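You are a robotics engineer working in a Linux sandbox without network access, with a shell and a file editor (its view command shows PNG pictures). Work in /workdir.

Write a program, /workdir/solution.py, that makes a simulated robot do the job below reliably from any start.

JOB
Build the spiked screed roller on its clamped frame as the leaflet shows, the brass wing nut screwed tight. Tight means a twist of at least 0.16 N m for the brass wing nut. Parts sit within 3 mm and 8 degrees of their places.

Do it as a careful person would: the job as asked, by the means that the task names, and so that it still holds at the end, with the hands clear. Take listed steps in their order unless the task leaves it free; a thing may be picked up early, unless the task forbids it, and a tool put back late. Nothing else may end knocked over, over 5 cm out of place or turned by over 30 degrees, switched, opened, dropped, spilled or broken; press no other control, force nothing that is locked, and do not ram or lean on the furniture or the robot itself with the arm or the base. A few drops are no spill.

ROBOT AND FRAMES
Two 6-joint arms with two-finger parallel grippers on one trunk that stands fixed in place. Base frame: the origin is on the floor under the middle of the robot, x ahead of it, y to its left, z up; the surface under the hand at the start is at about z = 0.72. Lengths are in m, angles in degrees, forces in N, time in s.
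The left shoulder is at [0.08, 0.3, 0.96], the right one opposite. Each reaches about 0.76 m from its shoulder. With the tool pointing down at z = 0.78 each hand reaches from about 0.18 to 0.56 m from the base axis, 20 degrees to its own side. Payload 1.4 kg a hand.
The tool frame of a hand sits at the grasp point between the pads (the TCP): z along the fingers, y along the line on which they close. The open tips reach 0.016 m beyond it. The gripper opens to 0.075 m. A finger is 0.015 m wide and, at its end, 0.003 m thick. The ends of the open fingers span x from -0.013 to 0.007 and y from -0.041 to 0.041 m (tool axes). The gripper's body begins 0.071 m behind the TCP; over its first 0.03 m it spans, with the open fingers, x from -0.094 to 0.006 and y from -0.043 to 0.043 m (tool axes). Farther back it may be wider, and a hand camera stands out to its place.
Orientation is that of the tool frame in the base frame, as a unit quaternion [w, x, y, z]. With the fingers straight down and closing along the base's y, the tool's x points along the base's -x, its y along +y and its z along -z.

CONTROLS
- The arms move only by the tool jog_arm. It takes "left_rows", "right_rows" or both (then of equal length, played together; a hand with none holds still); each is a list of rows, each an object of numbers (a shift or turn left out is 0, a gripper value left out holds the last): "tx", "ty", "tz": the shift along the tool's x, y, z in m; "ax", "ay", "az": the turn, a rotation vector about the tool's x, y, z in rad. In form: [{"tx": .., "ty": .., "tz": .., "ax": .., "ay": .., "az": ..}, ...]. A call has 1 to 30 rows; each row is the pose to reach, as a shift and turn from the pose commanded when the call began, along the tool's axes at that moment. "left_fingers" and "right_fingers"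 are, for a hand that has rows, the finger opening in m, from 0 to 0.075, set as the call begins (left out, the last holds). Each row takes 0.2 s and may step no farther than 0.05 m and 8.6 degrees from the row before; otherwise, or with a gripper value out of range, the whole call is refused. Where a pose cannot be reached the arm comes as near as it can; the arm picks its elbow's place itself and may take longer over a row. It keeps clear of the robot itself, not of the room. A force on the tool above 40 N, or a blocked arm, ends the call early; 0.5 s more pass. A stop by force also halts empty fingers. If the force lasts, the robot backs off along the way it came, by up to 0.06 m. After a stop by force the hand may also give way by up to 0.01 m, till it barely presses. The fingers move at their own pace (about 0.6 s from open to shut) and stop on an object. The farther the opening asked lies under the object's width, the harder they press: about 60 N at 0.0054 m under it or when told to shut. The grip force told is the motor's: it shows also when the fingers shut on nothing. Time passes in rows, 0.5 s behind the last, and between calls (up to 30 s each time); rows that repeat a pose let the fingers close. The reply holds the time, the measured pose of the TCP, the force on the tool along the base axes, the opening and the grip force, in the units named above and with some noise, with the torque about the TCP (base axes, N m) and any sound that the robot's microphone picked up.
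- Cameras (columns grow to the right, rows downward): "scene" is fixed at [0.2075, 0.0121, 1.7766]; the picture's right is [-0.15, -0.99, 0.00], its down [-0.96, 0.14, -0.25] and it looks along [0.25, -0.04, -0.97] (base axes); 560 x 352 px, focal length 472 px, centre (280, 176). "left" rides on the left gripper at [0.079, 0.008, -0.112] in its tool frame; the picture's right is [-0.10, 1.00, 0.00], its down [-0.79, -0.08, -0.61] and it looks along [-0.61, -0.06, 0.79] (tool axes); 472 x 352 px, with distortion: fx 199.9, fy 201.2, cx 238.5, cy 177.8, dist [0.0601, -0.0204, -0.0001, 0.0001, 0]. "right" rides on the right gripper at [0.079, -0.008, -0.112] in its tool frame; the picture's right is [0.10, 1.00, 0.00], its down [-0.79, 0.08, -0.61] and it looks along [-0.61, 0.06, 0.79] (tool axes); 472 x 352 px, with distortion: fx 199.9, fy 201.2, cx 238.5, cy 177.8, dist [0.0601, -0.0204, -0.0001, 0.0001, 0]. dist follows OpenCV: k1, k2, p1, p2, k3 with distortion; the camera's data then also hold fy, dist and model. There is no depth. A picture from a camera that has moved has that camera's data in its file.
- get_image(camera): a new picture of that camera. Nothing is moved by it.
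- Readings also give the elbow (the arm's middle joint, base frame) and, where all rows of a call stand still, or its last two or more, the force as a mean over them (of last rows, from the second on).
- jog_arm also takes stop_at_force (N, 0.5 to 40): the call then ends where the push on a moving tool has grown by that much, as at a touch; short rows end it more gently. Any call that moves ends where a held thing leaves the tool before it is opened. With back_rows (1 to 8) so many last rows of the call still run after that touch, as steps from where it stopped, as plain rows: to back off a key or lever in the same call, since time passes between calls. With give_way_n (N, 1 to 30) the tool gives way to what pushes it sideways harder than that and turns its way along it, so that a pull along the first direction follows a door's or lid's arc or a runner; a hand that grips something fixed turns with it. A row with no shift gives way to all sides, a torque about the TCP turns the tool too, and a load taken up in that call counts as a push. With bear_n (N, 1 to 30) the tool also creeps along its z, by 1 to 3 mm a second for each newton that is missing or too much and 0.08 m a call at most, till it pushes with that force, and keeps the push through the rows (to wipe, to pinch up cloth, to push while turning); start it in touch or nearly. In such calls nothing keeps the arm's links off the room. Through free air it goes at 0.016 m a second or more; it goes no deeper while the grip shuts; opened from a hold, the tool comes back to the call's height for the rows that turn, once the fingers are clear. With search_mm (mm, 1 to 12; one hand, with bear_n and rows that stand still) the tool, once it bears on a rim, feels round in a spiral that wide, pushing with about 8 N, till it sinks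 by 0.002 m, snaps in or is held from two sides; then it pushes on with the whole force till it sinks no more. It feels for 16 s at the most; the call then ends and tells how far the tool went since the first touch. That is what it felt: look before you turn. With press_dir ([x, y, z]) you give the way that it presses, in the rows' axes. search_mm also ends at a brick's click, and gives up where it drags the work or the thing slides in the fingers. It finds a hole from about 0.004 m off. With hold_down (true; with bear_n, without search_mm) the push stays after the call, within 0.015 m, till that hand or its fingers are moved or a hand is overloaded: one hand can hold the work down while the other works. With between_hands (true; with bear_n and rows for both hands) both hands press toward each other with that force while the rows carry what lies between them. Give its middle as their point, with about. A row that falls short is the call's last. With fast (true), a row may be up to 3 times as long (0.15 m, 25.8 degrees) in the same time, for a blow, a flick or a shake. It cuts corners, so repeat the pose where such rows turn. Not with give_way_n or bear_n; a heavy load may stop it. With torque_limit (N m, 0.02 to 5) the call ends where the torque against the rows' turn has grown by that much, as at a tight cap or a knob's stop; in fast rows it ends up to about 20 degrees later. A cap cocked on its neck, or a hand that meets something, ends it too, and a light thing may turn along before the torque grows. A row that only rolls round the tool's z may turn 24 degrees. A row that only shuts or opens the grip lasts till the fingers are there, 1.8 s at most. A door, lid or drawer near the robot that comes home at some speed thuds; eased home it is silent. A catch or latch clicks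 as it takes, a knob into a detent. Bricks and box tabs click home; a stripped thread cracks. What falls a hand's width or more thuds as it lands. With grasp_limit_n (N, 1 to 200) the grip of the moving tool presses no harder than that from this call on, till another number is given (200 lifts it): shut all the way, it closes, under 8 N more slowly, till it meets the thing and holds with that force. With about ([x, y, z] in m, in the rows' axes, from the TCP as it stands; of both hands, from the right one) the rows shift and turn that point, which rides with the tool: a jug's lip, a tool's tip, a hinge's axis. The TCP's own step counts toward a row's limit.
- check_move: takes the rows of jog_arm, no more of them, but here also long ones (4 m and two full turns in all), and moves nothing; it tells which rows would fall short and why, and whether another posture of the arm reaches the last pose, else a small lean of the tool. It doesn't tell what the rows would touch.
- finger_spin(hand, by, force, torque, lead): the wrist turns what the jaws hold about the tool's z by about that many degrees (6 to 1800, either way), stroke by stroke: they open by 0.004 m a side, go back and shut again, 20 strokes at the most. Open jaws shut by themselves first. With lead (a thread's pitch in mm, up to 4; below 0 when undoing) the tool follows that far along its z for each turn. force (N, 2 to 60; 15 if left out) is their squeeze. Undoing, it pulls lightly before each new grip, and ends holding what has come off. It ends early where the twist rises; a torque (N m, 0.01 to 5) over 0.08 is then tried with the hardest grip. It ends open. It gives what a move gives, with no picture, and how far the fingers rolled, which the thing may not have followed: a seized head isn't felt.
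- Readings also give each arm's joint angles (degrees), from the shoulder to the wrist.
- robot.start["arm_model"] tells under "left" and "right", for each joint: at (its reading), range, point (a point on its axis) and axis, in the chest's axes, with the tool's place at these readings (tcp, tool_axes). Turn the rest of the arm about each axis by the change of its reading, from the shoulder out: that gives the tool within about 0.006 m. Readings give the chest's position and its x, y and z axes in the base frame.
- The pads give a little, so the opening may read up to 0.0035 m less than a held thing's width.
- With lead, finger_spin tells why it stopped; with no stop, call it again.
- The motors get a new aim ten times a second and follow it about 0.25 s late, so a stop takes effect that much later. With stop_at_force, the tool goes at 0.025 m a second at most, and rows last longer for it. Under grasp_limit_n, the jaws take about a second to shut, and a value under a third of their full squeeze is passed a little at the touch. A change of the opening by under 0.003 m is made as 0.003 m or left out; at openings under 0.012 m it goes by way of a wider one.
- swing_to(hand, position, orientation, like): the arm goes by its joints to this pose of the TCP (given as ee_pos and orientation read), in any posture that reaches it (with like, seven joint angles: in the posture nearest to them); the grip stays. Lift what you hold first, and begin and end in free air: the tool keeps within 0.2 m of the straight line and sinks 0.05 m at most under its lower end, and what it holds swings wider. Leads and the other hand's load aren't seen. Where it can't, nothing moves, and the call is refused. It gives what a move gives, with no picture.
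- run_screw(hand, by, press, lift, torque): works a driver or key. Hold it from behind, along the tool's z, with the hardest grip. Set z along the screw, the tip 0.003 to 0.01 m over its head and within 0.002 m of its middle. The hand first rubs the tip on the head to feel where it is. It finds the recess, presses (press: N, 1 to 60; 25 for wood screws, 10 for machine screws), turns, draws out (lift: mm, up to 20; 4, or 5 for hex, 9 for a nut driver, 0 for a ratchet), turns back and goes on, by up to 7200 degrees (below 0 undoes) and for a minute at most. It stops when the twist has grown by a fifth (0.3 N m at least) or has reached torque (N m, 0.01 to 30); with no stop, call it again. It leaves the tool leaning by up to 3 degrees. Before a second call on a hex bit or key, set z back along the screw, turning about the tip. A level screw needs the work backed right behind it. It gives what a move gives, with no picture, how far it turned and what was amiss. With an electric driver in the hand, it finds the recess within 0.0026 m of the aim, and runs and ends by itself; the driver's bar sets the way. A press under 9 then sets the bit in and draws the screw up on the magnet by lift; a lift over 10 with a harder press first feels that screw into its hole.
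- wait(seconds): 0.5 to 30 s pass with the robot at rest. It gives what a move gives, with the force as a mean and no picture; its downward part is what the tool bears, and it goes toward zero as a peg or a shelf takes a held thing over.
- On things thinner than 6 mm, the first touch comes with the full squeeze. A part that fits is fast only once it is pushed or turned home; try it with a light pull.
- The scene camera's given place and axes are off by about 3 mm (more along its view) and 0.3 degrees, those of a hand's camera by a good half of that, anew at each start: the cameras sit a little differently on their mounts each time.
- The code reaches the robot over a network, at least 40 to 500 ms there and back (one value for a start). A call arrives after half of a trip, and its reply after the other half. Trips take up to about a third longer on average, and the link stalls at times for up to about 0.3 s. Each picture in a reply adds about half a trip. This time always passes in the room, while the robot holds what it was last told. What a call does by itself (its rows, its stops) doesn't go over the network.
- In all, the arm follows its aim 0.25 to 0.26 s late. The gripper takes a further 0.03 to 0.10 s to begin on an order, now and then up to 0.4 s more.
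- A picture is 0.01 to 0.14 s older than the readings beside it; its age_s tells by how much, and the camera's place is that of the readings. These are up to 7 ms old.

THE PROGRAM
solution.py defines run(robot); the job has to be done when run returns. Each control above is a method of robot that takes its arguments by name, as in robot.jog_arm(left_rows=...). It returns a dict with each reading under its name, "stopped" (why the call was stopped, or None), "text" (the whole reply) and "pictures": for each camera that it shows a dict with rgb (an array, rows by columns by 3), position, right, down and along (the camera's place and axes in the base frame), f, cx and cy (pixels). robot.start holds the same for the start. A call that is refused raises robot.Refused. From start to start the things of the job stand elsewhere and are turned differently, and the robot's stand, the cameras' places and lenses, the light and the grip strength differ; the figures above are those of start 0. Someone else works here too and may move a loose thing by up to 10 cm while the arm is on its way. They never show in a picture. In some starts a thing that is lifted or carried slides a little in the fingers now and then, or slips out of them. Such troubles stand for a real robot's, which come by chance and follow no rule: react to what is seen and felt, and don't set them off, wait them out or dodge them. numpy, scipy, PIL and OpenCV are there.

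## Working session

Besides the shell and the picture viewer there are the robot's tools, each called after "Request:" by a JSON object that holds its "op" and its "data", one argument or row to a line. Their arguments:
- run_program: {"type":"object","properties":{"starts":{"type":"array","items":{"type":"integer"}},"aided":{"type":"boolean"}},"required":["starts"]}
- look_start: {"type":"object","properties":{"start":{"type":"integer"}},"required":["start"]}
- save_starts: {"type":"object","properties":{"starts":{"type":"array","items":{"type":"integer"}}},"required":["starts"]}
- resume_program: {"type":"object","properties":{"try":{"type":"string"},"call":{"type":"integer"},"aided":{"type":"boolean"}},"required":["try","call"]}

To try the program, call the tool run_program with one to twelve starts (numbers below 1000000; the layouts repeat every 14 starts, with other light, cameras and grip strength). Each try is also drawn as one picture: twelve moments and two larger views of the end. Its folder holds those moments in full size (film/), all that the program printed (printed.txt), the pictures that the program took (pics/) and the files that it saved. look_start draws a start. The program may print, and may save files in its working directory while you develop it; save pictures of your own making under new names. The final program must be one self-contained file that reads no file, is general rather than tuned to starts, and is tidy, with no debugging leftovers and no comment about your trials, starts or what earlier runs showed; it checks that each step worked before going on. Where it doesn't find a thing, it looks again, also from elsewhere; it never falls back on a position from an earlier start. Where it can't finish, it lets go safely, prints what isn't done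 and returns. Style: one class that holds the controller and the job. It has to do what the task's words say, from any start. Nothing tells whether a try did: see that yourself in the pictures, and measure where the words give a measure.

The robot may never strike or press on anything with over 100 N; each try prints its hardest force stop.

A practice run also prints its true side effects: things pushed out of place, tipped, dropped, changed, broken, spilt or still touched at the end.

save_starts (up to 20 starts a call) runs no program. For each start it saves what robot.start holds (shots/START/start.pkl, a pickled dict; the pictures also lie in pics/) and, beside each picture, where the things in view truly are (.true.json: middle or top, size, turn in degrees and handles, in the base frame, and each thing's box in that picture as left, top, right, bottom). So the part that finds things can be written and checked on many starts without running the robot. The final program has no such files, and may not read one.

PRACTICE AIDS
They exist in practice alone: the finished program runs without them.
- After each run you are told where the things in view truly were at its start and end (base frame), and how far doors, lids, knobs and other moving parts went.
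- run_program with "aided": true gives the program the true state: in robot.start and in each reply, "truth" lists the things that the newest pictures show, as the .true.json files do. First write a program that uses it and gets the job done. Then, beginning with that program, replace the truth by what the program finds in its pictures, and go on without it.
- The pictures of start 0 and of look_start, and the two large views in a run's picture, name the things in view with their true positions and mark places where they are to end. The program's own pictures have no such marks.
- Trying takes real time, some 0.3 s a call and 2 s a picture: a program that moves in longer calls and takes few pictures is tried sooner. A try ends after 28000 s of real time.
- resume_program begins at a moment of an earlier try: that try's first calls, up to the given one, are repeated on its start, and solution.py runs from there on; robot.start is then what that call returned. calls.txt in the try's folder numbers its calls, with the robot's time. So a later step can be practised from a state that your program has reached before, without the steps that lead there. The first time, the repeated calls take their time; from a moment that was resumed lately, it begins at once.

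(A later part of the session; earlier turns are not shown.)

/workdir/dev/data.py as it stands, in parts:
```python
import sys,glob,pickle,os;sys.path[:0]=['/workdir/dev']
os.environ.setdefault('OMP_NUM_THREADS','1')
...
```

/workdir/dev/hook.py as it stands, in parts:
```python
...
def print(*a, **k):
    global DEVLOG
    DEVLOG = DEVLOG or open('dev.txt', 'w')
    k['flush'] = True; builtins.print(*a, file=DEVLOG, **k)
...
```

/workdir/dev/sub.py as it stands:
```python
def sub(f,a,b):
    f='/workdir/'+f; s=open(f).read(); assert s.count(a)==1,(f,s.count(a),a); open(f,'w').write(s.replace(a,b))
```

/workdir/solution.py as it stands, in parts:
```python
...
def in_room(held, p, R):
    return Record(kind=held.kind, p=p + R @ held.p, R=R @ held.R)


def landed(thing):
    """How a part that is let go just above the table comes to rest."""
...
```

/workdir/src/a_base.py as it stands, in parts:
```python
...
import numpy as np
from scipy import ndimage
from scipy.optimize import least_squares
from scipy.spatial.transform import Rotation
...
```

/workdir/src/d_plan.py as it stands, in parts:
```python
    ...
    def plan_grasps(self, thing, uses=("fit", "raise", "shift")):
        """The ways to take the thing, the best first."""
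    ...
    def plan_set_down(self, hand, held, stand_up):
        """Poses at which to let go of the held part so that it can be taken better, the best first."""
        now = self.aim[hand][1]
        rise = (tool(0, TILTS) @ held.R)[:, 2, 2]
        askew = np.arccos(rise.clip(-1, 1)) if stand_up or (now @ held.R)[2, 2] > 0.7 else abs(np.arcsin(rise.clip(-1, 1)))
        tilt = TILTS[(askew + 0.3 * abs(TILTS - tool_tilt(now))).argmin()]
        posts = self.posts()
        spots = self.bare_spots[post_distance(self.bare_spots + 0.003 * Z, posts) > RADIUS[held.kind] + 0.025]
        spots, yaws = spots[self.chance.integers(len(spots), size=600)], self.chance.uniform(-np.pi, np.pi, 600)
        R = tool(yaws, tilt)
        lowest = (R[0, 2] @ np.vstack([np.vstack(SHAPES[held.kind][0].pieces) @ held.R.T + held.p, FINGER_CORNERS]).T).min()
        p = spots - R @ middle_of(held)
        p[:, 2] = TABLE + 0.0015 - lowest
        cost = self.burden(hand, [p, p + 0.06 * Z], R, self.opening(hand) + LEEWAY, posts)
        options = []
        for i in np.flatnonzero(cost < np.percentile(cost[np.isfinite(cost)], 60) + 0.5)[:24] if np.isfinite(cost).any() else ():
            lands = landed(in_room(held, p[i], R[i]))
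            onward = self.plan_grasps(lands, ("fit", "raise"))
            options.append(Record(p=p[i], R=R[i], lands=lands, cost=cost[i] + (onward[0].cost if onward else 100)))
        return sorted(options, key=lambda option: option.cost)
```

```bash
cd /workdir; cat src/*.py > solution.py; cat > dev/unused.py <<'E'
import ast, collections, re, sys
src=open('/workdir/solution.py').read(); t=ast.parse(src)
loads=collections.Counter(); attrs=collections.Counter()
for n in ast.walk(t):
    if isinstance(n,ast.Name) and isinstance(n.ctx,ast.Load): loads[n.id]+=1
    if isinstance(n,ast.Attribute) and isinstance(n.ctx,ast.Load): attrs[n.attr]+=1
for n in t.body:
    if isinstance(n,ast.FunctionDef) and not loads[n.name]: print('fn',n.name)
    if isinstance(n,ast.Assign):
        for m in ast.walk(n):
            if isinstance(m,ast.Name) and isinstance(m.ctx,ast.Store) and m.id.isupper() and not loads[m.id]: print('const',m.id)
    if isinstance(n,ast.ClassDef):
        for m in n.body:
            if isinstance(m,ast.FunctionDef) and not attrs[m.name]: print('method',m.name)
for n in ast.walk(t):
    if isinstance(n,ast.FunctionDef):
        l={m.id for m in ast.walk(n) if isinstance(m,ast.Name) and isinstance(m.ctx,ast.Load)}
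        s={m.id for m in ast.walk(n) if isinstance(m,ast.Name) and isinstance(m.ctx,ast.Store)}|{a.arg for a in n.args.args}
        u=s-l-{'_','self'}
        if u: print(n.name,'unused',u)
    if isinstance(n,ast.Call) and getattr(n.func,'id','')=='Record':
        for k in n.keywords:
            if not attrs[k.arg]: print('field',k.arg,n.lineno)
    if isinstance(n,ast.Attribute) and isinstance(n.ctx,ast.Store) and not attrs[n.attr]: print('attr',n.attr)
import builtins
stores={n.id for n in ast.walk(t) if isinstance(n,ast.Name) and isinstance(n.ctx,ast.Store)}|{n.name for n in ast.walk(t) if isinstance(n,(ast.FunctionDef,ast.ClassDef))}|{n.arg for n in ast.walk(t) if isinstance(n,ast.arg)}|{(a.asname or a.name) for n in ast.walk(t) if isinstance(n,(ast.Import,ast.ImportFrom)) for a in n.names}|{n.name for n in ast.walk(t) if isinstance(n,ast.ExceptHandler)}
print('undefined',[k for k in loads if k not in stores and not hasattr(builtins,k)])
print('unused imports',[a.asname or a.name for n in ast.walk(t) if isinstance(n,(ast.Import,ast.ImportFrom)) for a in n.names if not loads[a.asname or a.name]])
print('longest',max(map(len,src.splitlines())), len(src.splitlines()))
E
python dev/unused.py; cat dev/hook.py dev/tail1.py; cat dev/brief.sh
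```

```text
method __init__
fn run
field lands 1360
undefined []
unused imports ['ndimage']
longest 139 1864


# ======== development only
import pickle, time, zlib, sys, os, traceback
np.set_printoptions(precision=1, suppress=True, linewidth=200)
NAME = dict(ring='spike ring', disc='end disc', collar='steel collar', core='six-sided core', nut='brass wing nut')
import builtins
DEVLOG = None
def print(*a, **k):
    global DEVLOG
    DEVLOG = DEVLOG or open('dev.txt', 'w')
    k['flush'] = True; builtins.print(*a, file=DEVLOG, **k)
class Spy:
    def __init__(s, robot):
        s.r = robot; s.start = robot.start; s.Refused = robot.Refused; s.truth = robot.start.get('truth'); s.log = []; s.n = 0; s.last = robot.start; s.pics = 0; s.moves = []
    def __getattr__(s, name):
        def call(**k):
            s.n += 1
            if s.n > 1700: raise KeyboardInterrupt
            try: r = getattr(s.r, name)(**k)
            except s.Refused as e: print('  REFUSED', s.n, name, e); raise
            if name == 'get_image':
                s.truth = r.get('truth'); s.pics += 1
            elif 'time_s' in r and name != 'check_move': s.last = r
            if name == 'check_move' and 'every row is in reach' not in r['text']: print('  CHECK', s.n, r['text'][:200])
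            if r.get('stopped'): print('  STOP', s.n, name, r['stopped'])
            if r.get('heard'): print('  HEARD', s.n, r['heard'])
            return r
        return call
def pack(view):
    d = {k: v for k, v in vars(view).items() if k in ('camera','read','p','R','opening','focal','middle','lens','q')}
    d['png'] = cv2.imencode('.png', view.rgb)[1]
    return d
_fit = fit
FITS = []
def fit(views, shape, p, R, ways, *a, **k):
    r = _fit(views, shape, p, R, ways, *a, **k); FITS.append((p, R, r)); return r
class Dev(RollerBuilder):
    def say(s, *a): print('[%d %.0fs]' % (s.robot.n, s.robot.last['time_s']), *a, flush=True)
    def look(s, camera):
        v = RollerBuilder.look(s, camera); d = pack(v); d['truth'] = s.robot.truth; d['n'] = s.robot.n; d['tag'] = sys._getframe(1).f_code.co_name
        d['held'] = s.held and dict(vars(s.held)); d['built'] = list(s.built); d['key_yaw'] = s.key_yaw; d['gripped'] = s.held and dict(vars(s.gripped))
        if camera in HANDS: d['tool'] = s.pose(camera)
        if s.frame is not None: d['frame'] = vars(s.frame)
        s.robot.log.append(d); s.last_view = d; return v
    def follow(s, hand, poses, step=0.03, **o):
        r = RollerBuilder.follow(s, hand, poses, step, **o)
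        if r: s.robot.moves.append((s.robot.n, hand, s.command[hand], s.read_pose(hand), s.reading[hand + '_ft_force'], s.reading[hand + '_moment'], s.reading[hand + '_joint angles']))
        return r
    def true(s, kind, near):
        T = [t for t in s.robot.truth or [] if t['name'].endswith(NAME[kind])]
        return min(T, key=lambda t: length(np.array(t['centre']) - near)) if T else None
    def versus(s, thing, R):
        t = s.true(thing.kind, middle_of(thing))
        if not t: return ''
        A = spin(2, tool_yaw(R)); per = dict(ring=60, core=60, nut=180).get(thing.kind)
        return 'vs truth %s tilt %.0f/%s' % ((middle_of(thing) - t['centre']) @ A * 1000, np.arccos(min(thing.R[2, 2], 1)) / DEG, t.get('tilt')) + (' dyaw %.0f' % wrap(bearing(thing.R[:, 0]) / DEG - t.get('yaw', 0), per) if per else '')
    def approach(s, things):
        g = RollerBuilder.approach(s, things); s.say('approach', g.thing.kind, g.hand, g.use, 'yaw %.0f tilt %.0f cost %.1f' % (tool_yaw(g.R) / DEG, tool_tilt(g.R) / DEG, g.cost), g.thing.p * 1000); return g
    def locate(s, g):
        thing = g.thing; p = thing.p; FITS.clear(); r = None
        try: r = RollerBuilder.locate(s, g); return r
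        finally: s.say('locate', r, 'score %.2f/%.2f moved' % (FITS[0][2].score, max(f[2].score for f in FITS)), (thing.p - p) @ spin(2, tool_yaw(s.aim[s.hand][1])) * 1000, s.versus(thing, s.aim[s.hand][1]))
    def pick_up(s, g):
        FITS.clear(); r = None; s.widths = []
        try: r = RollerBuilder.pick_up(s, g); return r
        finally: s.say('picked' if r else 'MISSED', 'close look %.2f' % FITS[0][2].score, (FITS[0][2].p - FITS[0][0]) @ spin(2, tool_yaw(g.R)) * 1000, 'widths', s.widths, 'lead', s.lead[g.hand] * 1000)
    def measure_held(s, view):
        h = s.gripped; FITS.clear(); r = None
        try: r = RollerBuilder.measure_held(s, view); return r
        finally:
            p, R = s.pose(s.hand); A = spin(2, tool_yaw(R))
            s.say('held' if r else 'SLID', ['%.2f' % f[2].score for f in FITS], 'change', (R @ (s.held.p - h.p)) @ A * 1000, turn_vector(s.held.R @ h.R.T) @ R.T @ A / DEG, s.versus(in_room(s.held, p, R), R))
    def sight_axle(s, view):
        a = RollerBuilder.sight_axle(s, view); A = spin(2, tool_yaw(s.aim[s.hand][1])); s.axle_note = 'axle %.2f at %.1f' % (FITS[-1][2].score, (a - s.frame.p) @ A[:, 1] * 1000); return a
    def sight_core(s, view, axle):
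        k = s.key_yaw; RollerBuilder.sight_core(s, view, axle); t = s.true('core', axle)
        if k != s.key_yaw: s.say('CORE YAW changed by %.0f' % (wrap(s.key_yaw - k, 60 * DEG) / DEG), t and wrap(s.key_yaw / DEG - t['yaw'], 60))
    def rel(s): return (s.foot() - s.mouth) @ spin(2, tool_yaw(s.aim[s.hand][1])) * 1000
    def sweep(s, mouth, R):
        s.mouth = mouth; RollerBuilder.sweep(s, mouth, R); s.rocks = []
        s.say('sweep', s.held.kind, s.hand, s.rel(), 'yaw %.0f off %.0f tilt %.0f' % (tool_yaw(R) / DEG, wrap(tool_yaw(R) - bearing(mouth - SHOULDER[s.hand])) / DEG, tool_tilt(R) / DEG), s.axle_note)
    def rock(s, R, pushes, down):
        f = RollerBuilder.rock(s, R, pushes, down); s.rocks.append(('*%.0f' % s.rel()[2]) if len(pushes) > 1 else 't%.1f,%.1f' % tuple(s.rel()[:2])); return f
    def slide_on(s, mouth, plan):
        n = s.robot.n; r = RollerBuilder.slide_on(s, mouth, plan); s.say('slid on' if r else 'NOT ON', *s.rocks, 'to %.4f of %.4f in %d calls' % (s.foot()[2], plan.lowest, s.robot.n - n)); return r
    def add(s, kind):
        RollerBuilder.add(s, kind); s.checkpoint()
    def search(s):
        RollerBuilder.search(s); s.say('searched', [(t.kind, (t.p[:2] * 1000).round().tolist(), '%.2f' % t.likeness) for t in s.loose])
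    def rake(s, start, R):
        n = len(s.robot.moves); RollerBuilder.rake(s, start, R); A = spin(2, tool_yaw(R)); out = []
        for m in s.robot.moves[n:][-23:]:
            p, Q = s.as_true(s.hand, *m[3]); out.append('%.1f,%.1f,%.1f' % tuple((p + Q @ s.held.p - start) @ A * 1000))
        s.say('rake', ' | '.join(out))
    def drag(s, g):
        p = g.thing.p; RollerBuilder.drag(s, g); s.say('DRAGGED', g.thing.kind, 'press', g.press, 'az %.0f' % (bearing(g.R[:, 2]) / DEG), g.onward * 1000, 'tilt %.0f slant %.1f' % (np.arccos(-g.R[2, 2]) / DEG, g.R[2, 1]), [((s.as_true(s.hand, *m[3])[0] - g.p) * 1000).round(1).tolist() for m in s.robot.moves[-3:-1]], s.widths[-2:])
    def screw_on(s, tip):
        s.mouth = tip; a = s.rel(); n = len(s.robot.moves); R = s.aim[s.hand][1]; r = RollerBuilder.screw_on(s, tip)
        s.say('screw_on', r, 'raked to', a, 'then', s.rel(), [float((m[3][0][2] * 1000).round(1)) for m in s.robot.moves[n - 1:]], 'off %.0f tilt %.0f' % (wrap(tool_yaw(R) - bearing(tip - SHOULDER[s.hand])) / DEG, tool_tilt(R) / DEG), s.axle_note); return r
    def sight_nut(s):
        FITS.clear(); p, y = RollerBuilder.sight_nut(s); t = s.true('nut', p); sc = sorted((round(f[2].score, 2), round(wrap(bearing(f[2].R[:, 0]) - y, np.pi) / DEG)) for f in FITS)
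        s.say('sight_nut', (p - at_height(s.frame.p, t['centre'][2] - .0105)) * 1000 if t else '', t and wrap(y / DEG - t['yaw'], 180), 'vs key %.0f' % (wrap(y - s.key_yaw, np.pi) / DEG), sc[-1], [x for x in sc if abs(x[1]) > 15][-1]); return p, y
    def holds_fast(s, foot, tilt, yaw, idle):
        m = s.reading[s.hand + '_moment'][2]; r = RollerBuilder.holds_fast(s, foot, tilt, yaw, idle)
        s.say('FAST' if r else 'not fast', 'idle %.2f before %.2f now %.2f turned %.1f w %.4f foot %.4f' % (idle, m, s.reading[s.hand + '_moment'][2], wrap(yaw - tool_yaw(s.pose(s.hand)[1])) / DEG, s.opening(s.hand), foot[2])); return r
    def get_bearings(s):
        RollerBuilder.get_bearings(s); s.checkpoint(); print('frame', s.frame.p * 1000, 'score %.2f' % s.frame.score, [(t.kind[:2], round(float(t.likeness), 2)) for t in s.loose])
    def traced(s, f):
        try: f(s)
        except (RuntimeError, s.robot.Refused): raise
        except Exception: print(traceback.format_exc()); raise
    def recover(s):
        s.checkpoint(); s.traced(RollerBuilder.recover)
    def step(s): s.traced(RollerBuilder.step)
    def shows_seated(s, view, kind, level):
        FITS.clear(); r = RollerBuilder.shows_seated(s, view, kind, level)
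        s.say('SEATED' if r else 'NOT SEATED', kind, [('%.2f' % f[2].score, (f[2].p - f[0]) * 1000) for f in FITS], sorted([(t['centre'][2], t['name'][-4:]) for t in s.robot.truth or [] if apart(t['centre'], s.frame.p) < .012])[-2:]); return r
    def set_down(s, *a):
        RollerBuilder.set_down(s, *a); t = s.loose[-1]; s.say('set down', t.kind, t.p * 1000, 'upright' if upright(t) else 'lying')
    def grip(s, hand, opening, force=FULL_GRIP):
        before = s.reading[hand + '_moment'][2], tool_yaw(s.pose(hand)[1]) / DEG, s.opening(hand)
        w = RollerBuilder.grip(s, hand, opening, force); s.widths = getattr(s, 'widths', [])[-3:] + [w]
        if 'nut' in s.built and os.path.exists('/tmp/verbose'): s.say('  grip %.3f: before Mz %.2f yaw %.0f w %.4f, after Mz %.2f w %.4f' % (opening, *before, s.reading[hand + '_moment'][2], w))
        return w
    def checkpoint(s):
        pickle.dump({k: v for k, v in vars(s).items() if k not in ('robot', 'reading', 'last_view')}, open('state_%d.pkl' % s.robot.n, 'wb'))
        s.say('checkpoint', len(s.built), 'cpu %.0f' % time.process_time())
    def restore(s, path):
        vars(s).update(pickle.load(open(path, 'rb'))); s.felt_on = vars(s).get('felt_on', False); s.robot.n = int(path.split('_')[-1][:-4])
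        s.bare_spots = spots_among(s.frame, [Record(p=p) for p in s.bare_spots])
    def dump(s): pickle.dump(s.robot.log, open('log.pkl', 'wb')); pickle.dump(s.robot.moves, open('moves.pkl', 'wb'))
def run(robot):
    b = Dev(Spy(robot))
    try: b.build()
    except BaseException: print(traceback.format_exc())
    b.dump(); print('END built', len(b.built), 'tight', b.tight, 'cpu %.0f' % time.process_time())
#!/bin/bash
# brief.sh RUNGLOB... -> only the notable lines
for d in "$@"; do echo "== $d"; grep -E "Setback|STOP|HEARD|REFUSED|MISSED|SLID|NOT |not fast|FAST|screw_on|DROP|   truth|DRAGGED|END|Traceback|Error|searched|CORE YAW|locate False|Not done|could not" $d/dev.txt | cut -c1-${W:-190}; done
```

```bash
cd /workdir; cat > /tmp/e.py <<'E'
import sys; sys.path.insert(0,'/workdir/dev')
from sub import sub
sub('src/a_base.py','from scipy import ndimage\n','')
sub('src/d_plan.py','''            lands = landed(in_room(held, p[i], R[i]))
            onward = self.plan_grasps(lands, ("fit", "raise"))
            options.append(Record(p=p[i], R=R[i], lands=lands, cost=''','''            onward = self.plan_grasps(landed(in_room(held, p[i], R[i])), ("fit", "raise"))
            options.append(Record(p=p[i], R=R[i], cost=''')
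E
python /tmp/e.py; cat src/*.py > solution.py; python dev/unused.py; python -c "import solution"; grep -n "open(\|pickle\|truth\|import " solution.py; cp -r src /tmp/src_064
```

```text
method __init__
fn run
undefined []
unused imports []
longest 139 1862
7:import itertools
8:from types import SimpleNamespace as Record
10:import cv2
11:import numpy as np
12:from scipy.optimize import least_squares
13:from scipy.spatial.transform import Rotation
```

Request:
{"op": "run_program", "data": {
  "starts": [302,303,304,305,306,308]
}}

```text
start 302: the program ran to its end; ended at 1215 s after 787 calls; force stops 0; side effects: none; picture: runs/064_start302/film.png
truly, at the start (base frame, m): six-sided core middle [0.599, -0.29, 0.798], turned -104.0 degrees; spike ring middle [0.329, -0.244, 0.728], turned 179.0 degrees; spike ring middle [0.251, -0.136, 0.728], turned -66.0 degrees; spike ring middle [0.501, -0.043, 0.728], turned 159.0 degrees; spike ring middle [0.292, -0.049, 0.728], turned 93.0 degrees; spike ring middle [0.445, -0.153, 0.728], turned -72.0 degrees; spike ring middle [0.404, -0.04, 0.728], turned 92.0 degrees; spike ring middle [0.409, -0.4, 0.728], turned 178.0 degrees; spike ring middle [0.58, -0.131, 0.728], turned -78.0 degrees; end disc middle [0.433, -0.522, 0.726], turned 82.0 degrees; end disc middle [0.312, -0.41, 0.726], turned 50.0 degrees; steel collar middle [0.512, -0.373, 0.725], turned -30.0 degrees; brass wing nut middle [0.57, -0.215, 0.728], turned 96.0 degrees; long walnut block middle [0.363, 0.245, 0.73], turned -89.0 degrees; long walnut block middle [0.433, 0.245, 0.73], turned -90.0 degrees; long walnut block middle [0.293, 0.245, 0.73], turned -90.0 degrees
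truly, at the end (base frame, m): spike ring middle [0.408, -0.25, 0.893], turned -140.0 degrees; spike ring middle [0.408, -0.25, 0.845], turned -140.0 degrees; spike ring middle [0.408, -0.25, 0.798], turned 160.0 degrees; spike ring middle [0.408, -0.25, 0.829], turned 40.0 degrees; spike ring middle [0.408, -0.25, 0.877], turned -20.0 degrees; spike ring middle [0.408, -0.25, 0.814], turned 40.0 degrees; spike ring middle [0.408, -0.25, 0.782], turned 160.0 degrees; spike ring middle [0.408, -0.25, 0.861], turned -20.0 degrees; end disc middle [0.408, -0.25, 0.908], turned 150.0 degrees; end disc middle [0.408, -0.25, 0.768], turned 118.0 degrees; brass wing nut middle [0.408, -0.25, 0.936], turned -160.0 degrees; long oak block middle [0.363, 0.655, 0.73], turned -89.0 degrees; parquet frame middle [0.392, 0.45, 0.736], turned -90.0 degrees; blue mailer left inner wall middle [0.346, -0.714, 0.721], turned to -0.0 degrees (shut 90.0, open 0.0); blue mailer left wall top middle [0.346, -0.747, 0.721], turned to -0.0 degrees (shut 90.0, open 0.0); blue mailer left front ear middle [0.265, -0.793, 0.721], turned to -0.0 degrees (shut 90.0, open 0.0)
truly, parts that move: blue mailer left inner wall turns from 90 (shut) to 0 (open) degrees: -0 at the start, -0 to -0 on the way, -0 at the end; blue mailer left wall top turns from 90 (shut) to 0 (open) degrees: -0 at the start, -0 to -0 on the way, -0 at the end; blue mailer left front ear turns from 90 (shut) to 0 (open) degrees: -0 at the start, -0 to -0 on the way, -0 at the end
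Setback: the nut is not where it was
The roller is built and its nut is tight.

start 303: the program ran to its end; ended at 1040 s after 684 calls; force stops 0; side effects: none; picture: runs/064_start303/film.png
truly, at the start (base frame, m): six-sided core middle [0.546, -0.033, 0.798], turned -83.0 degrees; spike ring middle [0.314, 0.005, 0.728], turned 109.0 degrees; spike ring middle [0.331, 0.289, 0.728], turned -112.0 degrees; spike ring middle [0.392, 0.14, 0.728], turned 88.0 degrees; spike ring middle [0.284, 0.105, 0.728], turned -139.0 degrees; spike ring middle [0.428, 0.012, 0.728], turned 100.0 degrees; spike ring middle [0.532, 0.322, 0.728], turned -94.0 degrees; spike ring middle [0.475, 0.212, 0.728], turned 83.0 degrees; spike ring middle [0.324, 0.372, 0.728], turned -90.0 degrees; end disc middle [0.633, 0.042, 0.726], turned 101.0 degrees; end disc middle [0.425, -0.126, 0.726], turned 113.0 degrees; steel collar middle [0.466, -0.063, 0.725], turned -147.0 degrees; brass wing nut middle [0.308, -0.107, 0.728], turned 99.0 degrees; blue mailer left inner wall middle [0.396, -0.364, 0.721], turned to -0.0 degrees (shut 90.0, open 0.0); blue mailer left wall top middle [0.396, -0.397, 0.721], turned to -0.0 degrees (shut 90.0, open 0.0); blue mailer left outer wall middle [0.396, -0.431, 0.721], turned to -0.0 degrees (shut 90.0, open 0.0)
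truly, at the end (base frame, m): spike ring middle [0.458, 0.1, 0.814], turned 80.0 degrees; spike ring middle [0.458, 0.1, 0.845], turned -160.0 degrees; spike ring middle [0.458, 0.1, 0.829], turned 140.0 degrees; spike ring middle [0.458, 0.1, 0.798], turned -160.0 degrees; spike ring middle [0.458, 0.1, 0.782], turned 80.0 degrees; spike ring middle [0.458, 0.1, 0.893], turned -101.0 degrees; spike ring middle [0.458, 0.1, 0.877], turned 80.0 degrees; spike ring middle [0.458, 0.1, 0.861], turned 140.0 degrees; end disc middle [0.458, 0.1, 0.908], turned 130.0 degrees; end disc middle [0.458, 0.1, 0.768], turned -179.0 degrees; steel collar middle [0.458, 0.1, 0.919], turned -144.0 degrees; brass wing nut middle [0.458, 0.1, 0.936], turned -10.0 degrees; blue mailer front wall middle [0.314, -0.55, 0.721], turned to 0.0 degrees (shut 90.0, open 0.0); short walnut block middle [0.343, 0.475, 0.73], turned -91.0 degrees; long walnut block middle [0.343, 0.595, 0.73], turned -90.0 degrees; blue mailer left front ear middle [0.315, -0.443, 0.721], turned to -0.0 degrees (shut 90.0, open 0.0)
truly, parts that move: blue mailer left inner wall turns from 90 (shut) to 0 (open) degrees: -0 at the start, -0 to -0 on the way, -0 at the end; blue mailer left wall top turns from 90 (shut) to 0 (open) degrees: -0 at the start, -0 to -0 on the way, -0 at the end; blue mailer left outer wall turns from 90 (shut) to 0 (open) degrees: -0 at the start, -0 to -0 on the way, -0 at the end; blue mailer front wall turns from 90 (shut) to 0 (open) degrees: 0 at the start, 0 to 0 on the way, 0 at the end; blue mailer left front ear turns from 90 (shut) to 0 (open) degrees: -0 at the start, -0 to -0 on the way, -0 at the end; blue mailer right front ear turns from 90 (shut) to 0 (open) degrees: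 -0 at the start, -0 to -0 on the way, -0 at the end; blue mailer left back ear turns from 90 (shut) to 0 (open) degrees: 0 at the start, 0 to 0 on the way, 0 at the end; blue mailer back wall turns from 90 (shut) to 0 (open) degrees: -0 at the start, -0 to -0 on the way, -0 at the end
The roller is built and its nut is tight.

start 304: the program ran to its end; ended at 1216 s after 801 calls; force stops 1, the hardest at 40 N; side effects: none; picture: runs/064_start304/film.png
truly, at the start (base frame, m): six-sided core middle [0.589, -0.07, 0.798], turned -69.0 degrees; spike ring middle [0.314, 0.047, 0.728], turned -113.0 degrees; spike ring middle [0.471, 0.251, 0.728], turned 134.0 degrees; spike ring middle [0.391, -0.055, 0.728], turned 35.0 degrees; spike ring middle [0.518, 0.117, 0.728], turned 163.0 degrees; spike ring middle [0.346, 0.259, 0.728], turned -97.0 degrees; spike ring middle [0.414, 0.153, 0.728], turned -31.0 degrees; spike ring middle [0.489, -0.128, 0.728], turned -171.0 degrees; spike ring middle [0.594, 0.217, 0.728], turned 157.0 degrees; end disc middle [0.386, -0.257, 0.726], turned -129.0 degrees; end disc middle [0.329, 0.18, 0.726], turned 48.0 degrees; steel collar middle [0.266, 0.132, 0.725], turned 150.0 degrees; brass wing nut middle [0.507, -0.217, 0.728], turned -139.0 degrees; short walnut block middle [0.343, 0.375, 0.73], turned -91.0 degrees; square walnut block middle [0.413, 0.392, 0.73], turned -91.0 degrees; short walnut block middle [0.483, 0.375, 0.73], turned -89.0 degrees
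truly, at the end (base frame, m): spike ring middle [0.458, 0.001, 0.798], turned -120.0 degrees; spike ring middle [0.458, 0.0, 0.893], turned 179.0 degrees; spike ring middle [0.458, 0.001, 0.782], turned 60.0 degrees; spike ring middle [0.458, 0.001, 0.861], turned 180.0 degrees; spike ring middle [0.458, 0.001, 0.845], turned -120.0 degrees; spike ring middle [0.458, 0.001, 0.829], turned -60.0 degrees; spike ring middle [0.458, 0.001, 0.814], turned -120.0 degrees; spike ring middle [0.458, 0.0, 0.877], turned 60.0 degrees; end disc middle [0.458, 0.0, 0.768], turned -41.0 degrees; end disc middle [0.458, 0.0, 0.908], turned 47.0 degrees; steel collar middle [0.458, 0.001, 0.919], turned 177.0 degrees; brass wing nut middle [0.458, 0.0, 0.936], turned -130.0 degrees; blue mailer left front ear middle [0.315, -0.543, 0.721], turned to -0.0 degrees (shut 90.0, open 0.0); long walnut block middle [0.343, 0.495, 0.73], turned -90.0 degrees; blue mailer front wall middle [0.314, -0.65, 0.721], turned to 0.0 degrees (shut 90.0, open 0.0); blue mailer left outer wall middle [0.396, -0.531, 0.721], turned to -0.0 degrees (shut 90.0, open 0.0)
truly, parts that move: blue mailer left inner wall turns from 90 (shut) to 0 (open) degrees: -0 at the start, -0 to -0 on the way, -0 at the end; blue mailer left wall top turns from 90 (shut) to 0 (open) degrees: -0 at the start, -0 to -0 on the way, -0 at the end; blue mailer left front ear turns from 90 (shut) to 0 (open) degrees: -0 at the start, -0 to -0 on the way, -0 at the end; blue mailer front wall turns from 90 (shut) to 0 (open) degrees: 0 at the start, 0 to 0 on the way, 0 at the end; blue mailer left outer wall turns from 90 (shut) to 0 (open) degrees: -0 at the start, -0 to -0 on the way, -0 at the end
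Setback: a move was stopped: stopped in row 3 (right hand): the force on the tool passed its limit at 40 N (the readings are from after the stop); the commanded pose is now the measured one
The roller is built and its nut is tight.

start 305: the program ran to its end; ended at 1596 s after 1076 calls; force stops 0; side effects: none; picture: runs/064_start305/film.png
truly, at the start (base frame, m): six-sided core middle [0.548, -0.232, 0.798], turned -91.0 degrees; spike ring middle [0.376, 0.006, 0.728], turned -18.0 degrees; spike ring middle [0.343, 0.177, 0.728], turned 164.0 degrees; spike ring middle [0.287, -0.181, 0.728], turned 72.0 degrees; spike ring middle [0.32, 0.09, 0.728], turned -84.0 degrees; spike ring middle [0.253, 0.174, 0.728], turned -107.0 degrees; spike ring middle [0.462, 0.064, 0.728], turned 174.0 degrees; spike ring middle [0.581, 0.006, 0.728], turned -7.0 degrees; spike ring middle [0.548, 0.148, 0.728], turned 160.0 degrees; end disc middle [0.283, -0.258, 0.726], turned -165.0 degrees; end disc middle [0.415, -0.383, 0.726], turned 33.0 degrees; steel collar middle [0.398, -0.28, 0.725], turned 180.0 degrees; brass wing nut middle [0.478, -0.218, 0.728], turned -35.0 degrees; square walnut block middle [0.363, 0.292, 0.73], turned -91.0 degrees; short walnut block middle [0.433, 0.275, 0.73], turned -89.0 degrees; long walnut block middle [0.433, 0.395, 0.73], turned -90.0 degrees
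truly, at the end (base frame, m): spike ring middle [0.408, -0.1, 0.782], turned -1.0 degrees; spike ring middle [0.407, -0.1, 0.893], turned 178.0 degrees; spike ring middle [0.408, -0.1, 0.814], turned -1.0 degrees; spike ring middle [0.408, -0.1, 0.829], turned -122.0 degrees; spike ring middle [0.408, -0.1, 0.877], turned -62.0 degrees; spike ring middle [0.408, -0.1, 0.798], turned 179.0 degrees; spike ring middle [0.408, -0.1, 0.845], turned 58.0 degrees; spike ring middle [0.408, -0.1, 0.861], turned 58.0 degrees; end disc middle [0.408, -0.1, 0.908], turned -157.0 degrees; end disc middle [0.408, -0.1, 0.768], turned 123.0 degrees; brass wing nut middle [0.408, -0.1, 0.936], turned 48.0 degrees; long walnut block middle [0.293, 0.395, 0.73], turned -90.0 degrees; blue mailer left front ear middle [0.265, -0.643, 0.721], turned to -0.0 degrees (shut 90.0, open 0.0); blue mailer left inner wall middle [0.346, -0.564, 0.721], turned to -0.0 degrees (shut 90.0, open 0.0); blue mailer left wall top middle [0.346, -0.597, 0.721], turned to -0.0 degrees (shut 90.0, open 0.0); parquet frame middle [0.392, 0.6, 0.736], turned -90.0 degrees
truly, parts that move: blue mailer left inner wall turns from 90 (shut) to 0 (open) degrees: -0 at the start, -0 to -0 on the way, -0 at the end; blue mailer left outer wall turns from 90 (shut) to 0 (open) degrees: -0 at the start, -0 to -0 on the way, -0 at the end; blue mailer front wall turns from 90 (shut) to 0 (open) degrees: 0 at the start, 0 to 0 on the way, 0 at the end; blue mailer left front ear turns from 90 (shut) to 0 (open) degrees: -0 at the start, -0 to -0 on the way, -0 at the end; blue mailer left wall top turns from 90 (shut) to 0 (open) degrees: -0 at the start, -0 to -0 on the way, -0 at the end; blue mailer left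 back ear turns from 90 (shut) to 0 (open) degrees: 0 at the start, 0 to 0 on the way, 0 at the end
Setback: the nut does not show in its place
Setback: the nut does not show on the axle
Setback: the nut does not show on the axle
Setback: the nut does not show on the axle
Setback: the nut does not show on the axle
Setback: the nut does not show on the axle
Setback: the fingers missed the nut
The roller is built and its nut is tight.

start 306: the program ran to its end; ended at 2374 s after 1175 calls; force stops 0; side effects: none; picture: runs/064_start306/film.png
truly, at the start (base frame, m): six-sided core middle [0.409, -0.333, 0.798], turned -142.0 degrees; spike ring middle [0.276, -0.126, 0.728], turned -67.0 degrees; spike ring middle [0.501, 0.037, 0.728], turned -25.0 degrees; spike ring middle [0.532, 0.138, 0.728], turned -85.0 degrees; spike ring middle [0.46, 0.207, 0.728], turned 7.0 degrees; spike ring middle [0.689, -0.011, 0.728], turned 147.0 degrees; spike ring middle [0.626, -0.156, 0.728], turned -40.0 degrees; spike ring middle [0.408, -0.021, 0.728], turned 17.0 degrees; end disc middle [0.356, -0.26, 0.726], turned -155.0 degrees; end disc middle [0.227, -0.209, 0.726], turned 45.0 degrees; steel collar middle [0.172, -0.146, 0.725], turned -42.0 degrees; brass wing nut middle [0.522, -0.294, 0.728], turned -92.0 degrees; peg block middle [0.409, -0.333, 0.74], turned -142.0 degrees; short walnut block middle [0.578, 0.235, 0.73], turned -136.0 degrees; roller leaflet middle [0.62, -0.393, 0.853], turned -135.0 degrees; oak sample middle [0.207, -0.455, 0.728], turned -48.0 degrees
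truly, at the end (base frame, m): spike ring middle [0.394, -0.112, 0.782], turned -123.0 degrees; spike ring middle [0.394, -0.112, 0.814], turned -3.0 degrees; spike ring middle [0.394, -0.112, 0.798], turned -63.0 degrees; spike ring middle [0.394, -0.112, 0.845], turned -63.0 degrees; spike ring middle [0.394, -0.112, 0.829], turned -3.0 degrees; spike ring middle [0.395, -0.112, 0.893], turned 116.0 degrees; spike ring middle [0.394, -0.112, 0.861], turned -3.0 degrees; spike ring middle [0.395, -0.112, 0.877], turned -64.0 degrees; end disc middle [0.395, -0.111, 0.768], turned -86.0 degrees; end disc middle [0.394, -0.112, 0.908], turned 66.0 degrees; steel collar middle [0.395, -0.112, 0.919], turned 22.0 degrees; brass wing nut middle [0.395, -0.112, 0.936], turned 161.0 degrees; walnut sample middle [0.161, -0.515, 0.728], turned -47.0 degrees; oak sample middle [0.207, -0.455, 0.728], turned -48.0 degrees; blue mailer left lid wing middle [0.076, -0.572, 0.721], turned to 0.0 degrees (shut 90.0, open 0.0); mailer leaflet middle [0.182, -0.818, 0.853], turned -135.0 degrees
truly, parts that move: blue mailer left lid wing turns from 90 (shut) to 0 (open) degrees: 0 at the start, 0 to 0 on the way, 0 at the end; blue mailer left inner wall turns from 90 (shut) to 0 (open) degrees: -0 at the start, -0 to -0 on the way, -0 at the end
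Setback: the nut cannot be taken in a useful way
The roller is built and its nut is tight.

start 308: the program ran to its end; ended at 1188 s after 850 calls; force stops 1, the hardest at 40 N; side effects: none; picture: runs/064_start308/film.png
truly, at the start (base frame, m): six-sided core middle [0.508, -0.156, 0.798], turned -96.0 degrees; spike ring middle [0.308, -0.086, 0.728], turned 174.0 degrees; spike ring middle [0.394, -0.1, 0.728], turned -7.0 degrees; spike ring middle [0.439, 0.061, 0.728], turned -27.0 degrees; spike ring middle [0.443, 0.186, 0.728], turned -119.0 degrees; spike ring middle [0.33, 0.232, 0.728], turned 45.0 degrees; spike ring middle [0.539, 0.131, 0.728], turned -2.0 degrees; spike ring middle [0.633, 0.009, 0.728], turned 121.0 degrees; spike ring middle [0.645, 0.155, 0.728], turned -83.0 degrees; end disc middle [0.574, -0.259, 0.726], turned 6.0 degrees; end disc middle [0.433, -0.184, 0.726], turned 179.0 degrees; steel collar middle [0.424, -0.308, 0.725], turned -45.0 degrees; brass wing nut middle [0.434, -0.378, 0.728], turned 26.0 degrees; square walnut block middle [0.413, 0.342, 0.73], turned -91.0 degrees; short walnut block middle [0.343, 0.325, 0.73], turned -91.0 degrees; short walnut block middle [0.483, 0.325, 0.73], turned -89.0 degrees
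truly, at the end (base frame, m): spike ring middle [0.458, -0.05, 0.829], turned -171.0 degrees; spike ring middle [0.458, -0.05, 0.782], turned 9.0 degrees; spike ring middle [0.458, -0.05, 0.814], turned -51.0 degrees; spike ring middle [0.458, -0.05, 0.861], turned -111.0 degrees; spike ring middle [0.458, -0.05, 0.798], turned -51.0 degrees; spike ring middle [0.458, -0.05, 0.845], turned 9.0 degrees; spike ring middle [0.458, -0.05, 0.893], turned 128.0 degrees; spike ring middle [0.458, -0.05, 0.877], turned -111.0 degrees; end disc middle [0.458, -0.05, 0.768], turned 45.0 degrees; end disc middle [0.458, -0.05, 0.908], turned 138.0 degrees; brass wing nut middle [0.458, -0.05, 0.936], turned 51.0 degrees; blue mailer left front ear middle [0.315, -0.593, 0.721], turned to -0.0 degrees (shut 90.0, open 0.0); long walnut block middle [0.343, 0.445, 0.73], turned -90.0 degrees; blue mailer left wall top middle [0.396, -0.547, 0.721], turned to -0.0 degrees (shut 90.0, open 0.0); blue mailer left inner wall middle [0.396, -0.514, 0.721], turned to -0.0 degrees (shut 90.0, open 0.0); blue mailer left outer wall middle [0.396, -0.581, 0.721], turned to -0.0 degrees (shut 90.0, open 0.0)
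truly, parts that move: blue mailer left inner wall turns from 90 (shut) to 0 (open) degrees: -0 at the start, -0 to -0 on the way, -0 at the end; blue mailer left front ear turns from 90 (shut) to 0 (open) degrees: -0 at the start, -0 to -0 on the way, -0 at the end; blue mailer left wall top turns from 90 (shut) to 0 (open) degrees: -0 at the start, -0 to -0 on the way, -0 at the end; blue mailer left outer wall turns from 90 (shut) to 0 (open) degrees: -0 at the start, -0 to -0 on the way, -0 at the end
Setback: a move was stopped: stopped in row 3 (right hand): the force on the tool passed its limit at 40 N (the readings are from after the stop); the commanded pose is now the measured one
Setback: a move was stopped: stopped in row 1 (right hand): the held thing left the tool; the commanded pose is now the measured one
The roller is built and its nut is tight.
```

```bash
cd /workdir; ls runs/064_start305 runs/064_start305/film; ls runs/064_start305/pics | wc -l; head -c 1500 runs/064_start305/calls.txt; echo; grep -n -i "stop" runs/064_start304/calls.txt | cut -c1-300 | head; grep -n -i "stop" runs/064_start308/calls.txt | cut -c1-300 | head
```

```text
runs/064_start305:
calls.txt
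film
film.png
pics
printed.txt
solution.py

runs/064_start305/film:
00_0s.png
01_45s.png
02_78s.png
03_158s.png
04_262s.png
05_368s.png
06_565s.png
07_734s.png
08_907s.png
09_1143s.png
10_1338s.png
11_1596s.png
420
1 1.8 s jog_arm
2 3.2 s swing_to
3 5.0 s jog_arm
4 6.4 s swing_to
5 8.4 s swing_to
6 9.4 s wait
7 9.5 s get_image
8 10.8 s swing_to
9 11.9 s wait
10 11.9 s get_image
11 13.3 s swing_to
12 14.3 s wait
13 14.4 s get_image
14 15.7 s swing_to
15 16.8 s wait
16 16.8 s get_image
17 18.4 s swing_to
18 19.5 s wait
19 19.6 s get_image
20 20.9 s swing_to
21 22.4 s swing_to
22 23.5 s wait
23 23.7 s get_image
24 25.1 s swing_to
25 26.1 s wait
26 26.2 s get_image
27 27.5 s swing_to
28 28.6 s wait
29 28.7 s get_image
30 29.9 s swing_to
31 31.0 s wait
32 31.0 s get_image
33 32.6 s swing_to
34 33.6 s wait
35 33.7 s get_image
36 35.8 s swing_to
37 38.1 s swing_to
38 39.2 s wait
39 39.2 s get_image
40 40.5 s swing_to
41 41.5 s wait
42 41.6 s get_image
43 42.7 s swing_to
44 43.7 s wait
45 43.8 s get_image
46 45.0 s swing_to
47 46.2 s wait
48 46.2 s get_image
49 47.3 s swing_to
50 48.3 s wait
51 48.4 s get_image
52 49.4 s swing_to
53 50.5 s wait
54 50.5 s get_image
55 52.0 s swing_to
56 53.1 s wait
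57 53.1 s get_image
58 54.5 s swing_to
59 55.5 s wait
60 55.6 s get_image
61 56.7 s swing_to
62 57.8 s wait
63 57.8 s get_image
64 58.9 s swing_to
65 60.0 s wait
66 60.0 s get_image
67 61.0 s swing_to
68 62.1 s wait
69 62.2 s get_image
70 63.5 s swing_to
71 64.6 s wait
72 64.7 s get_image
73 66.0 s swing_to
74 67.5 s swing_to
75 68.5 s wait
76 68.6 s get_image
77 69.8 s swing_to
78 70.8 s wait
79 70.9 s get_image
80 72.1 s swing_to
81 73.1 s wait
82 73.2 s get_image
83 74.2 s swing_to
84 75.2 s wait
8
```

View /workdir/runs/064_start305/film.png

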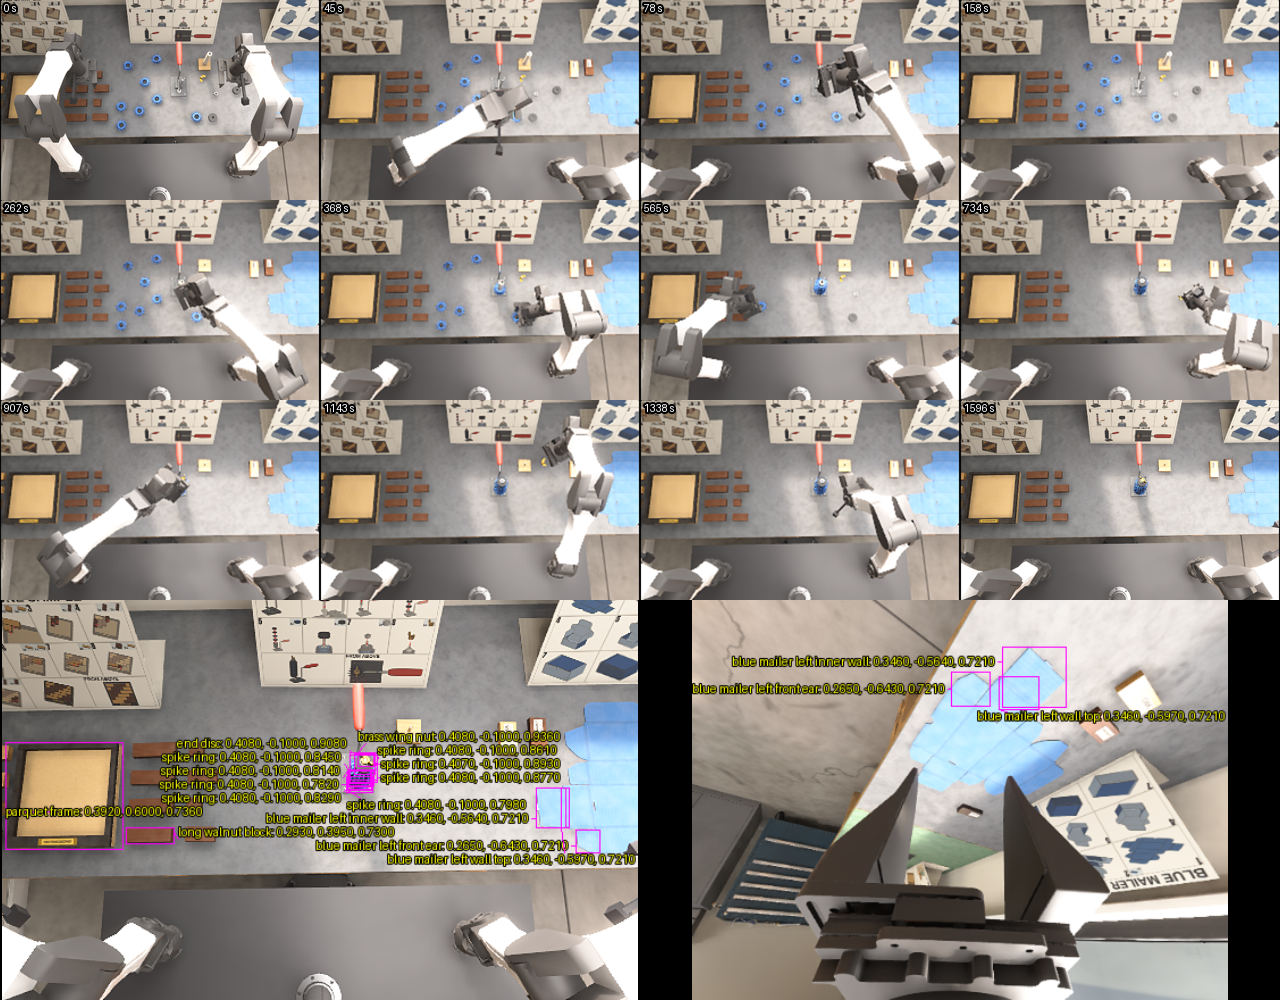

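```bash
cd /workdir; ls runs/064_start305/pics/*.png | tail -130 | xargs -n1 basename | tr '\n' ' '; echo; grep get_image runs/064_start305/calls.txt | tail -130 | awk '{printf "%s:%s ", $1,$2}'; cat dev/mont.py; cat runs/064_start305/pics/$(ls runs/064_start305/pics | grep json | tail -1)
```

```text
370_right.png 383_right.png 389_left.png 391_left.png 402_left.png 415_left.png 418_left.png 420_left.png 428_left.png 441_left.png 445_left.png 447_left.png 457_left.png 468_left.png 473_left.png 476_left.png 484_left.png 498_left.png 502_left.png 506_left.png 519_left.png 533_left.png 539_right.png 542_right.png 563_right.png 567_right.png 575_right.png 586_right.png 589_right.png 591_right.png 601_right.png 636_right.png 639_right.png 642_right.png 645_right.png 648_right.png 652_right.png 655_right.png 658_right.png 661_right.png 664_right.png 670_left.png 673_left.png 676_left.png 679_left.png 682_left.png 685_left.png 688_left.png 691_left.png 694_left.png 697_left.png 700_left.png 703_left.png 707_right.png 710_right.png 713_right.png 716_right.png 719_right.png 723_right.png 726_right.png 729_right.png 732_right.png 735_right.png 738_right.png 741_right.png 744_right.png 747_right.png 753_left.png 757_left.png 760_left.png 763_left.png 766_left.png 771_left.png 776_left.png 779_left.png 782_left.png 785_left.png 790_left.png 794_left.png 797_left.png 800_left.png 803_left.png 808_left.png 812_left.png 815_left.png 818_left.png 821_left.png 826_left.png 830_left.png 833_left.png 836_left.png 839_left.png 845_left.png 852_left.png 855_left.png 858_left.png 861_left.png 864_left.png 869_left.png 872_left.png 875_left.png 878_left.png 881_left.png 884_left.png 887_left.png 890_left.png 893_left.png 896_left.png 899_left.png 903_left.png 906_left.png 910_right.png 913_right.png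 916_right.png 919_right.png 922_right.png 925_right.png 928_right.png 931_right.png 934_right.png 937_right.png 940_right.png 943_right.png 946_right.png 949_right.png 955_right.png 966_right.png 971_right.png 984_right.png 996_right.png 
398:560.3 401:564.7 403:566.0 413:577.4 424:593.1 428:598.0 431:600.1 439:609.9 452:627.5 456:633.0 460:636.0 473:648.4 486:665.2 492:675.3 495:678.0 515:707.6 519:710.9 527:719.1 537:737.3 540:742.2 542:743.8 552:754.1 586:796.2 589:798.0 592:800.6 595:802.3 598:803.7 602:806.0 605:807.8 608:810.4 611:812.2 614:813.5 619:820.3 622:822.5 625:824.8 628:827.1 631:829.2 634:831.4 637:834.0 640:836.4 643:838.6 646:840.8 649:842.9 652:845.5 656:849.5 659:851.7 662:853.8 665:856.2 668:858.3 671:860.5 674:863.0 677:865.4 680:867.6 683:869.9 686:872.3 689:874.6 692:877.0 695:879.4 701:891.6 705:894.8 708:896.5 711:899.1 714:900.9 719:904.7 723:907.9 726:909.7 729:912.3 732:914.1 737:917.9 741:921.1 744:923.0 747:925.6 750:927.4 755:931.1 759:934.3 762:936.1 765:938.6 768:940.4 773:944.2 777:947.4 780:949.1 783:951.7 786:953.5 791:957.3 798:965.4 801:967.1 804:969.7 807:971.7 810:973.0 815:981.1 818:983.5 821:985.6 824:988.0 827:990.1 830:992.3 833:994.9 836:997.3 839:999.6 842:1001.8 845:1003.9 848:1006.4 851:1008.8 855:1012.7 858:1014.9 861:1016.9 864:1019.3 867:1021.7 870:1023.9 873:1026.4 876:1028.8 879:1031.0 882:1033.4 885:1035.8 888:1037.9 891:1040.3 894:1042.6 899:1069.8 910:1111.7 914:1144.3 927:1194.7 938:1239.1 942:1272.1 946:1275.4 953:1283.9 967:1336.1 969:1338.0 977:1348.1 1009:1391.8 1014:1395.8 1073:1591.3 import sys,glob,cv2,numpy as np
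def mont(ims,cols,out,scale=1,labels=None):
    H=max(i.shape[0] for i in ims);W=max(i.shape[1] for i in ims)
    o=[]
    for k,i in enumerate(ims):
        c=np.zeros((H,W,3),np.uint8);c[:i.shape[0],:i.shape[1]]=i
        c=cv2.resize(c,None,fx=scale,fy=scale,interpolation=cv2.INTER_CUBIC if scale>1 else cv2.INTER_AREA)
        if labels: cv2.putText(c,str(labels[k]),(3,14),0,0.5,(0,255,255),1)
        o.append(c)
    while len(o)%cols:o.append(np.zeros_like(o[0]))
    cv2.imwrite(out,np.vstack([np.hstack(o[r:r+cols]) for r in range(0,len(o),cols)]))
if __name__=='__main__':
    cols=int(sys.argv[1]);sc=float(sys.argv[2]);fs=sys.argv[3:]
    mont([cv2.imread(f) for f in fs],cols,'/workdir/v/a.png',sc,[f.split('/')[-1][:-4] for f in fs])
{"position": [0.3749, -0.2996, 0.901], "right": [0.1631, 0.9676, 0.1926], "down": [0.6006, -0.2522, 0.7587], "along": [0.7827, -0.0081, -0.6223], "f": 199.9, "cx": 238.5, "cy": 177.8, "fy": 201.2, "dist": [0.0601, -0.0204, -0.0001, 0.0001, 0], "model": "radial", "age_s": 0.037}
```

```bash
cd /workdir/runs/064_start305/pics; python /workdir/dev/mont.py 4 0.8 563_right.png 567_right.png 575_right.png 586_right.png 589_right.png 591_right.png 601_right.png 636_right.png 639_right.png 642_right.png 645_right.png 648_right.png; sed -n 536,590p ../calls.txt | tr '\n' ';'
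```

```text
536 737.2 s jog_arm;537 737.3 s get_image;538 738.1 s check_move;539 742.1 s jog_arm;540 742.2 s get_image;541 743.7 s jog_arm;542 743.8 s get_image;543 745.0 s jog_arm;544 745.8 s jog_arm;545 746.5 s jog_arm;546 747.7 s jog_arm;547 748.5 s jog_arm;548 750.5 s jog_arm;549 750.6 s check_move;550 753.3 s jog_arm;551 754.1 s jog_arm;552 754.1 s get_image;553 755.6 s jog_arm;554 756.4 s jog_arm;555 757.2 s jog_arm;556 759.1 s jog_arm;557 759.9 s jog_arm;558 760.9 s jog_arm;559 761.9 s jog_arm;560 763.0 s jog_arm;561 764.2 s jog_arm;562 765.5 s jog_arm;563 766.6 s jog_arm;564 767.8 s jog_arm;565 769.0 s jog_arm;566 770.1 s jog_arm;567 771.3 s jog_arm;568 772.5 s jog_arm;569 773.6 s jog_arm;570 774.8 s jog_arm;571 775.9 s jog_arm;572 777.1 s jog_arm;573 778.3 s jog_arm;574 779.4 s jog_arm;575 780.6 s jog_arm;576 781.8 s jog_arm;577 782.9 s jog_arm;578 784.1 s jog_arm;579 788.1 s jog_arm;580 790.0 s jog_arm;581 791.4 s jog_arm;582 792.5 s jog_arm;583 793.9 s jog_arm;584 794.0 s check_move;585 796.2 s jog_arm;586 796.2 s get_image;587 796.4 s check_move;588 797.9 s jog_arm;589 798.0 s get_image;590 798.2 s check_move;
```

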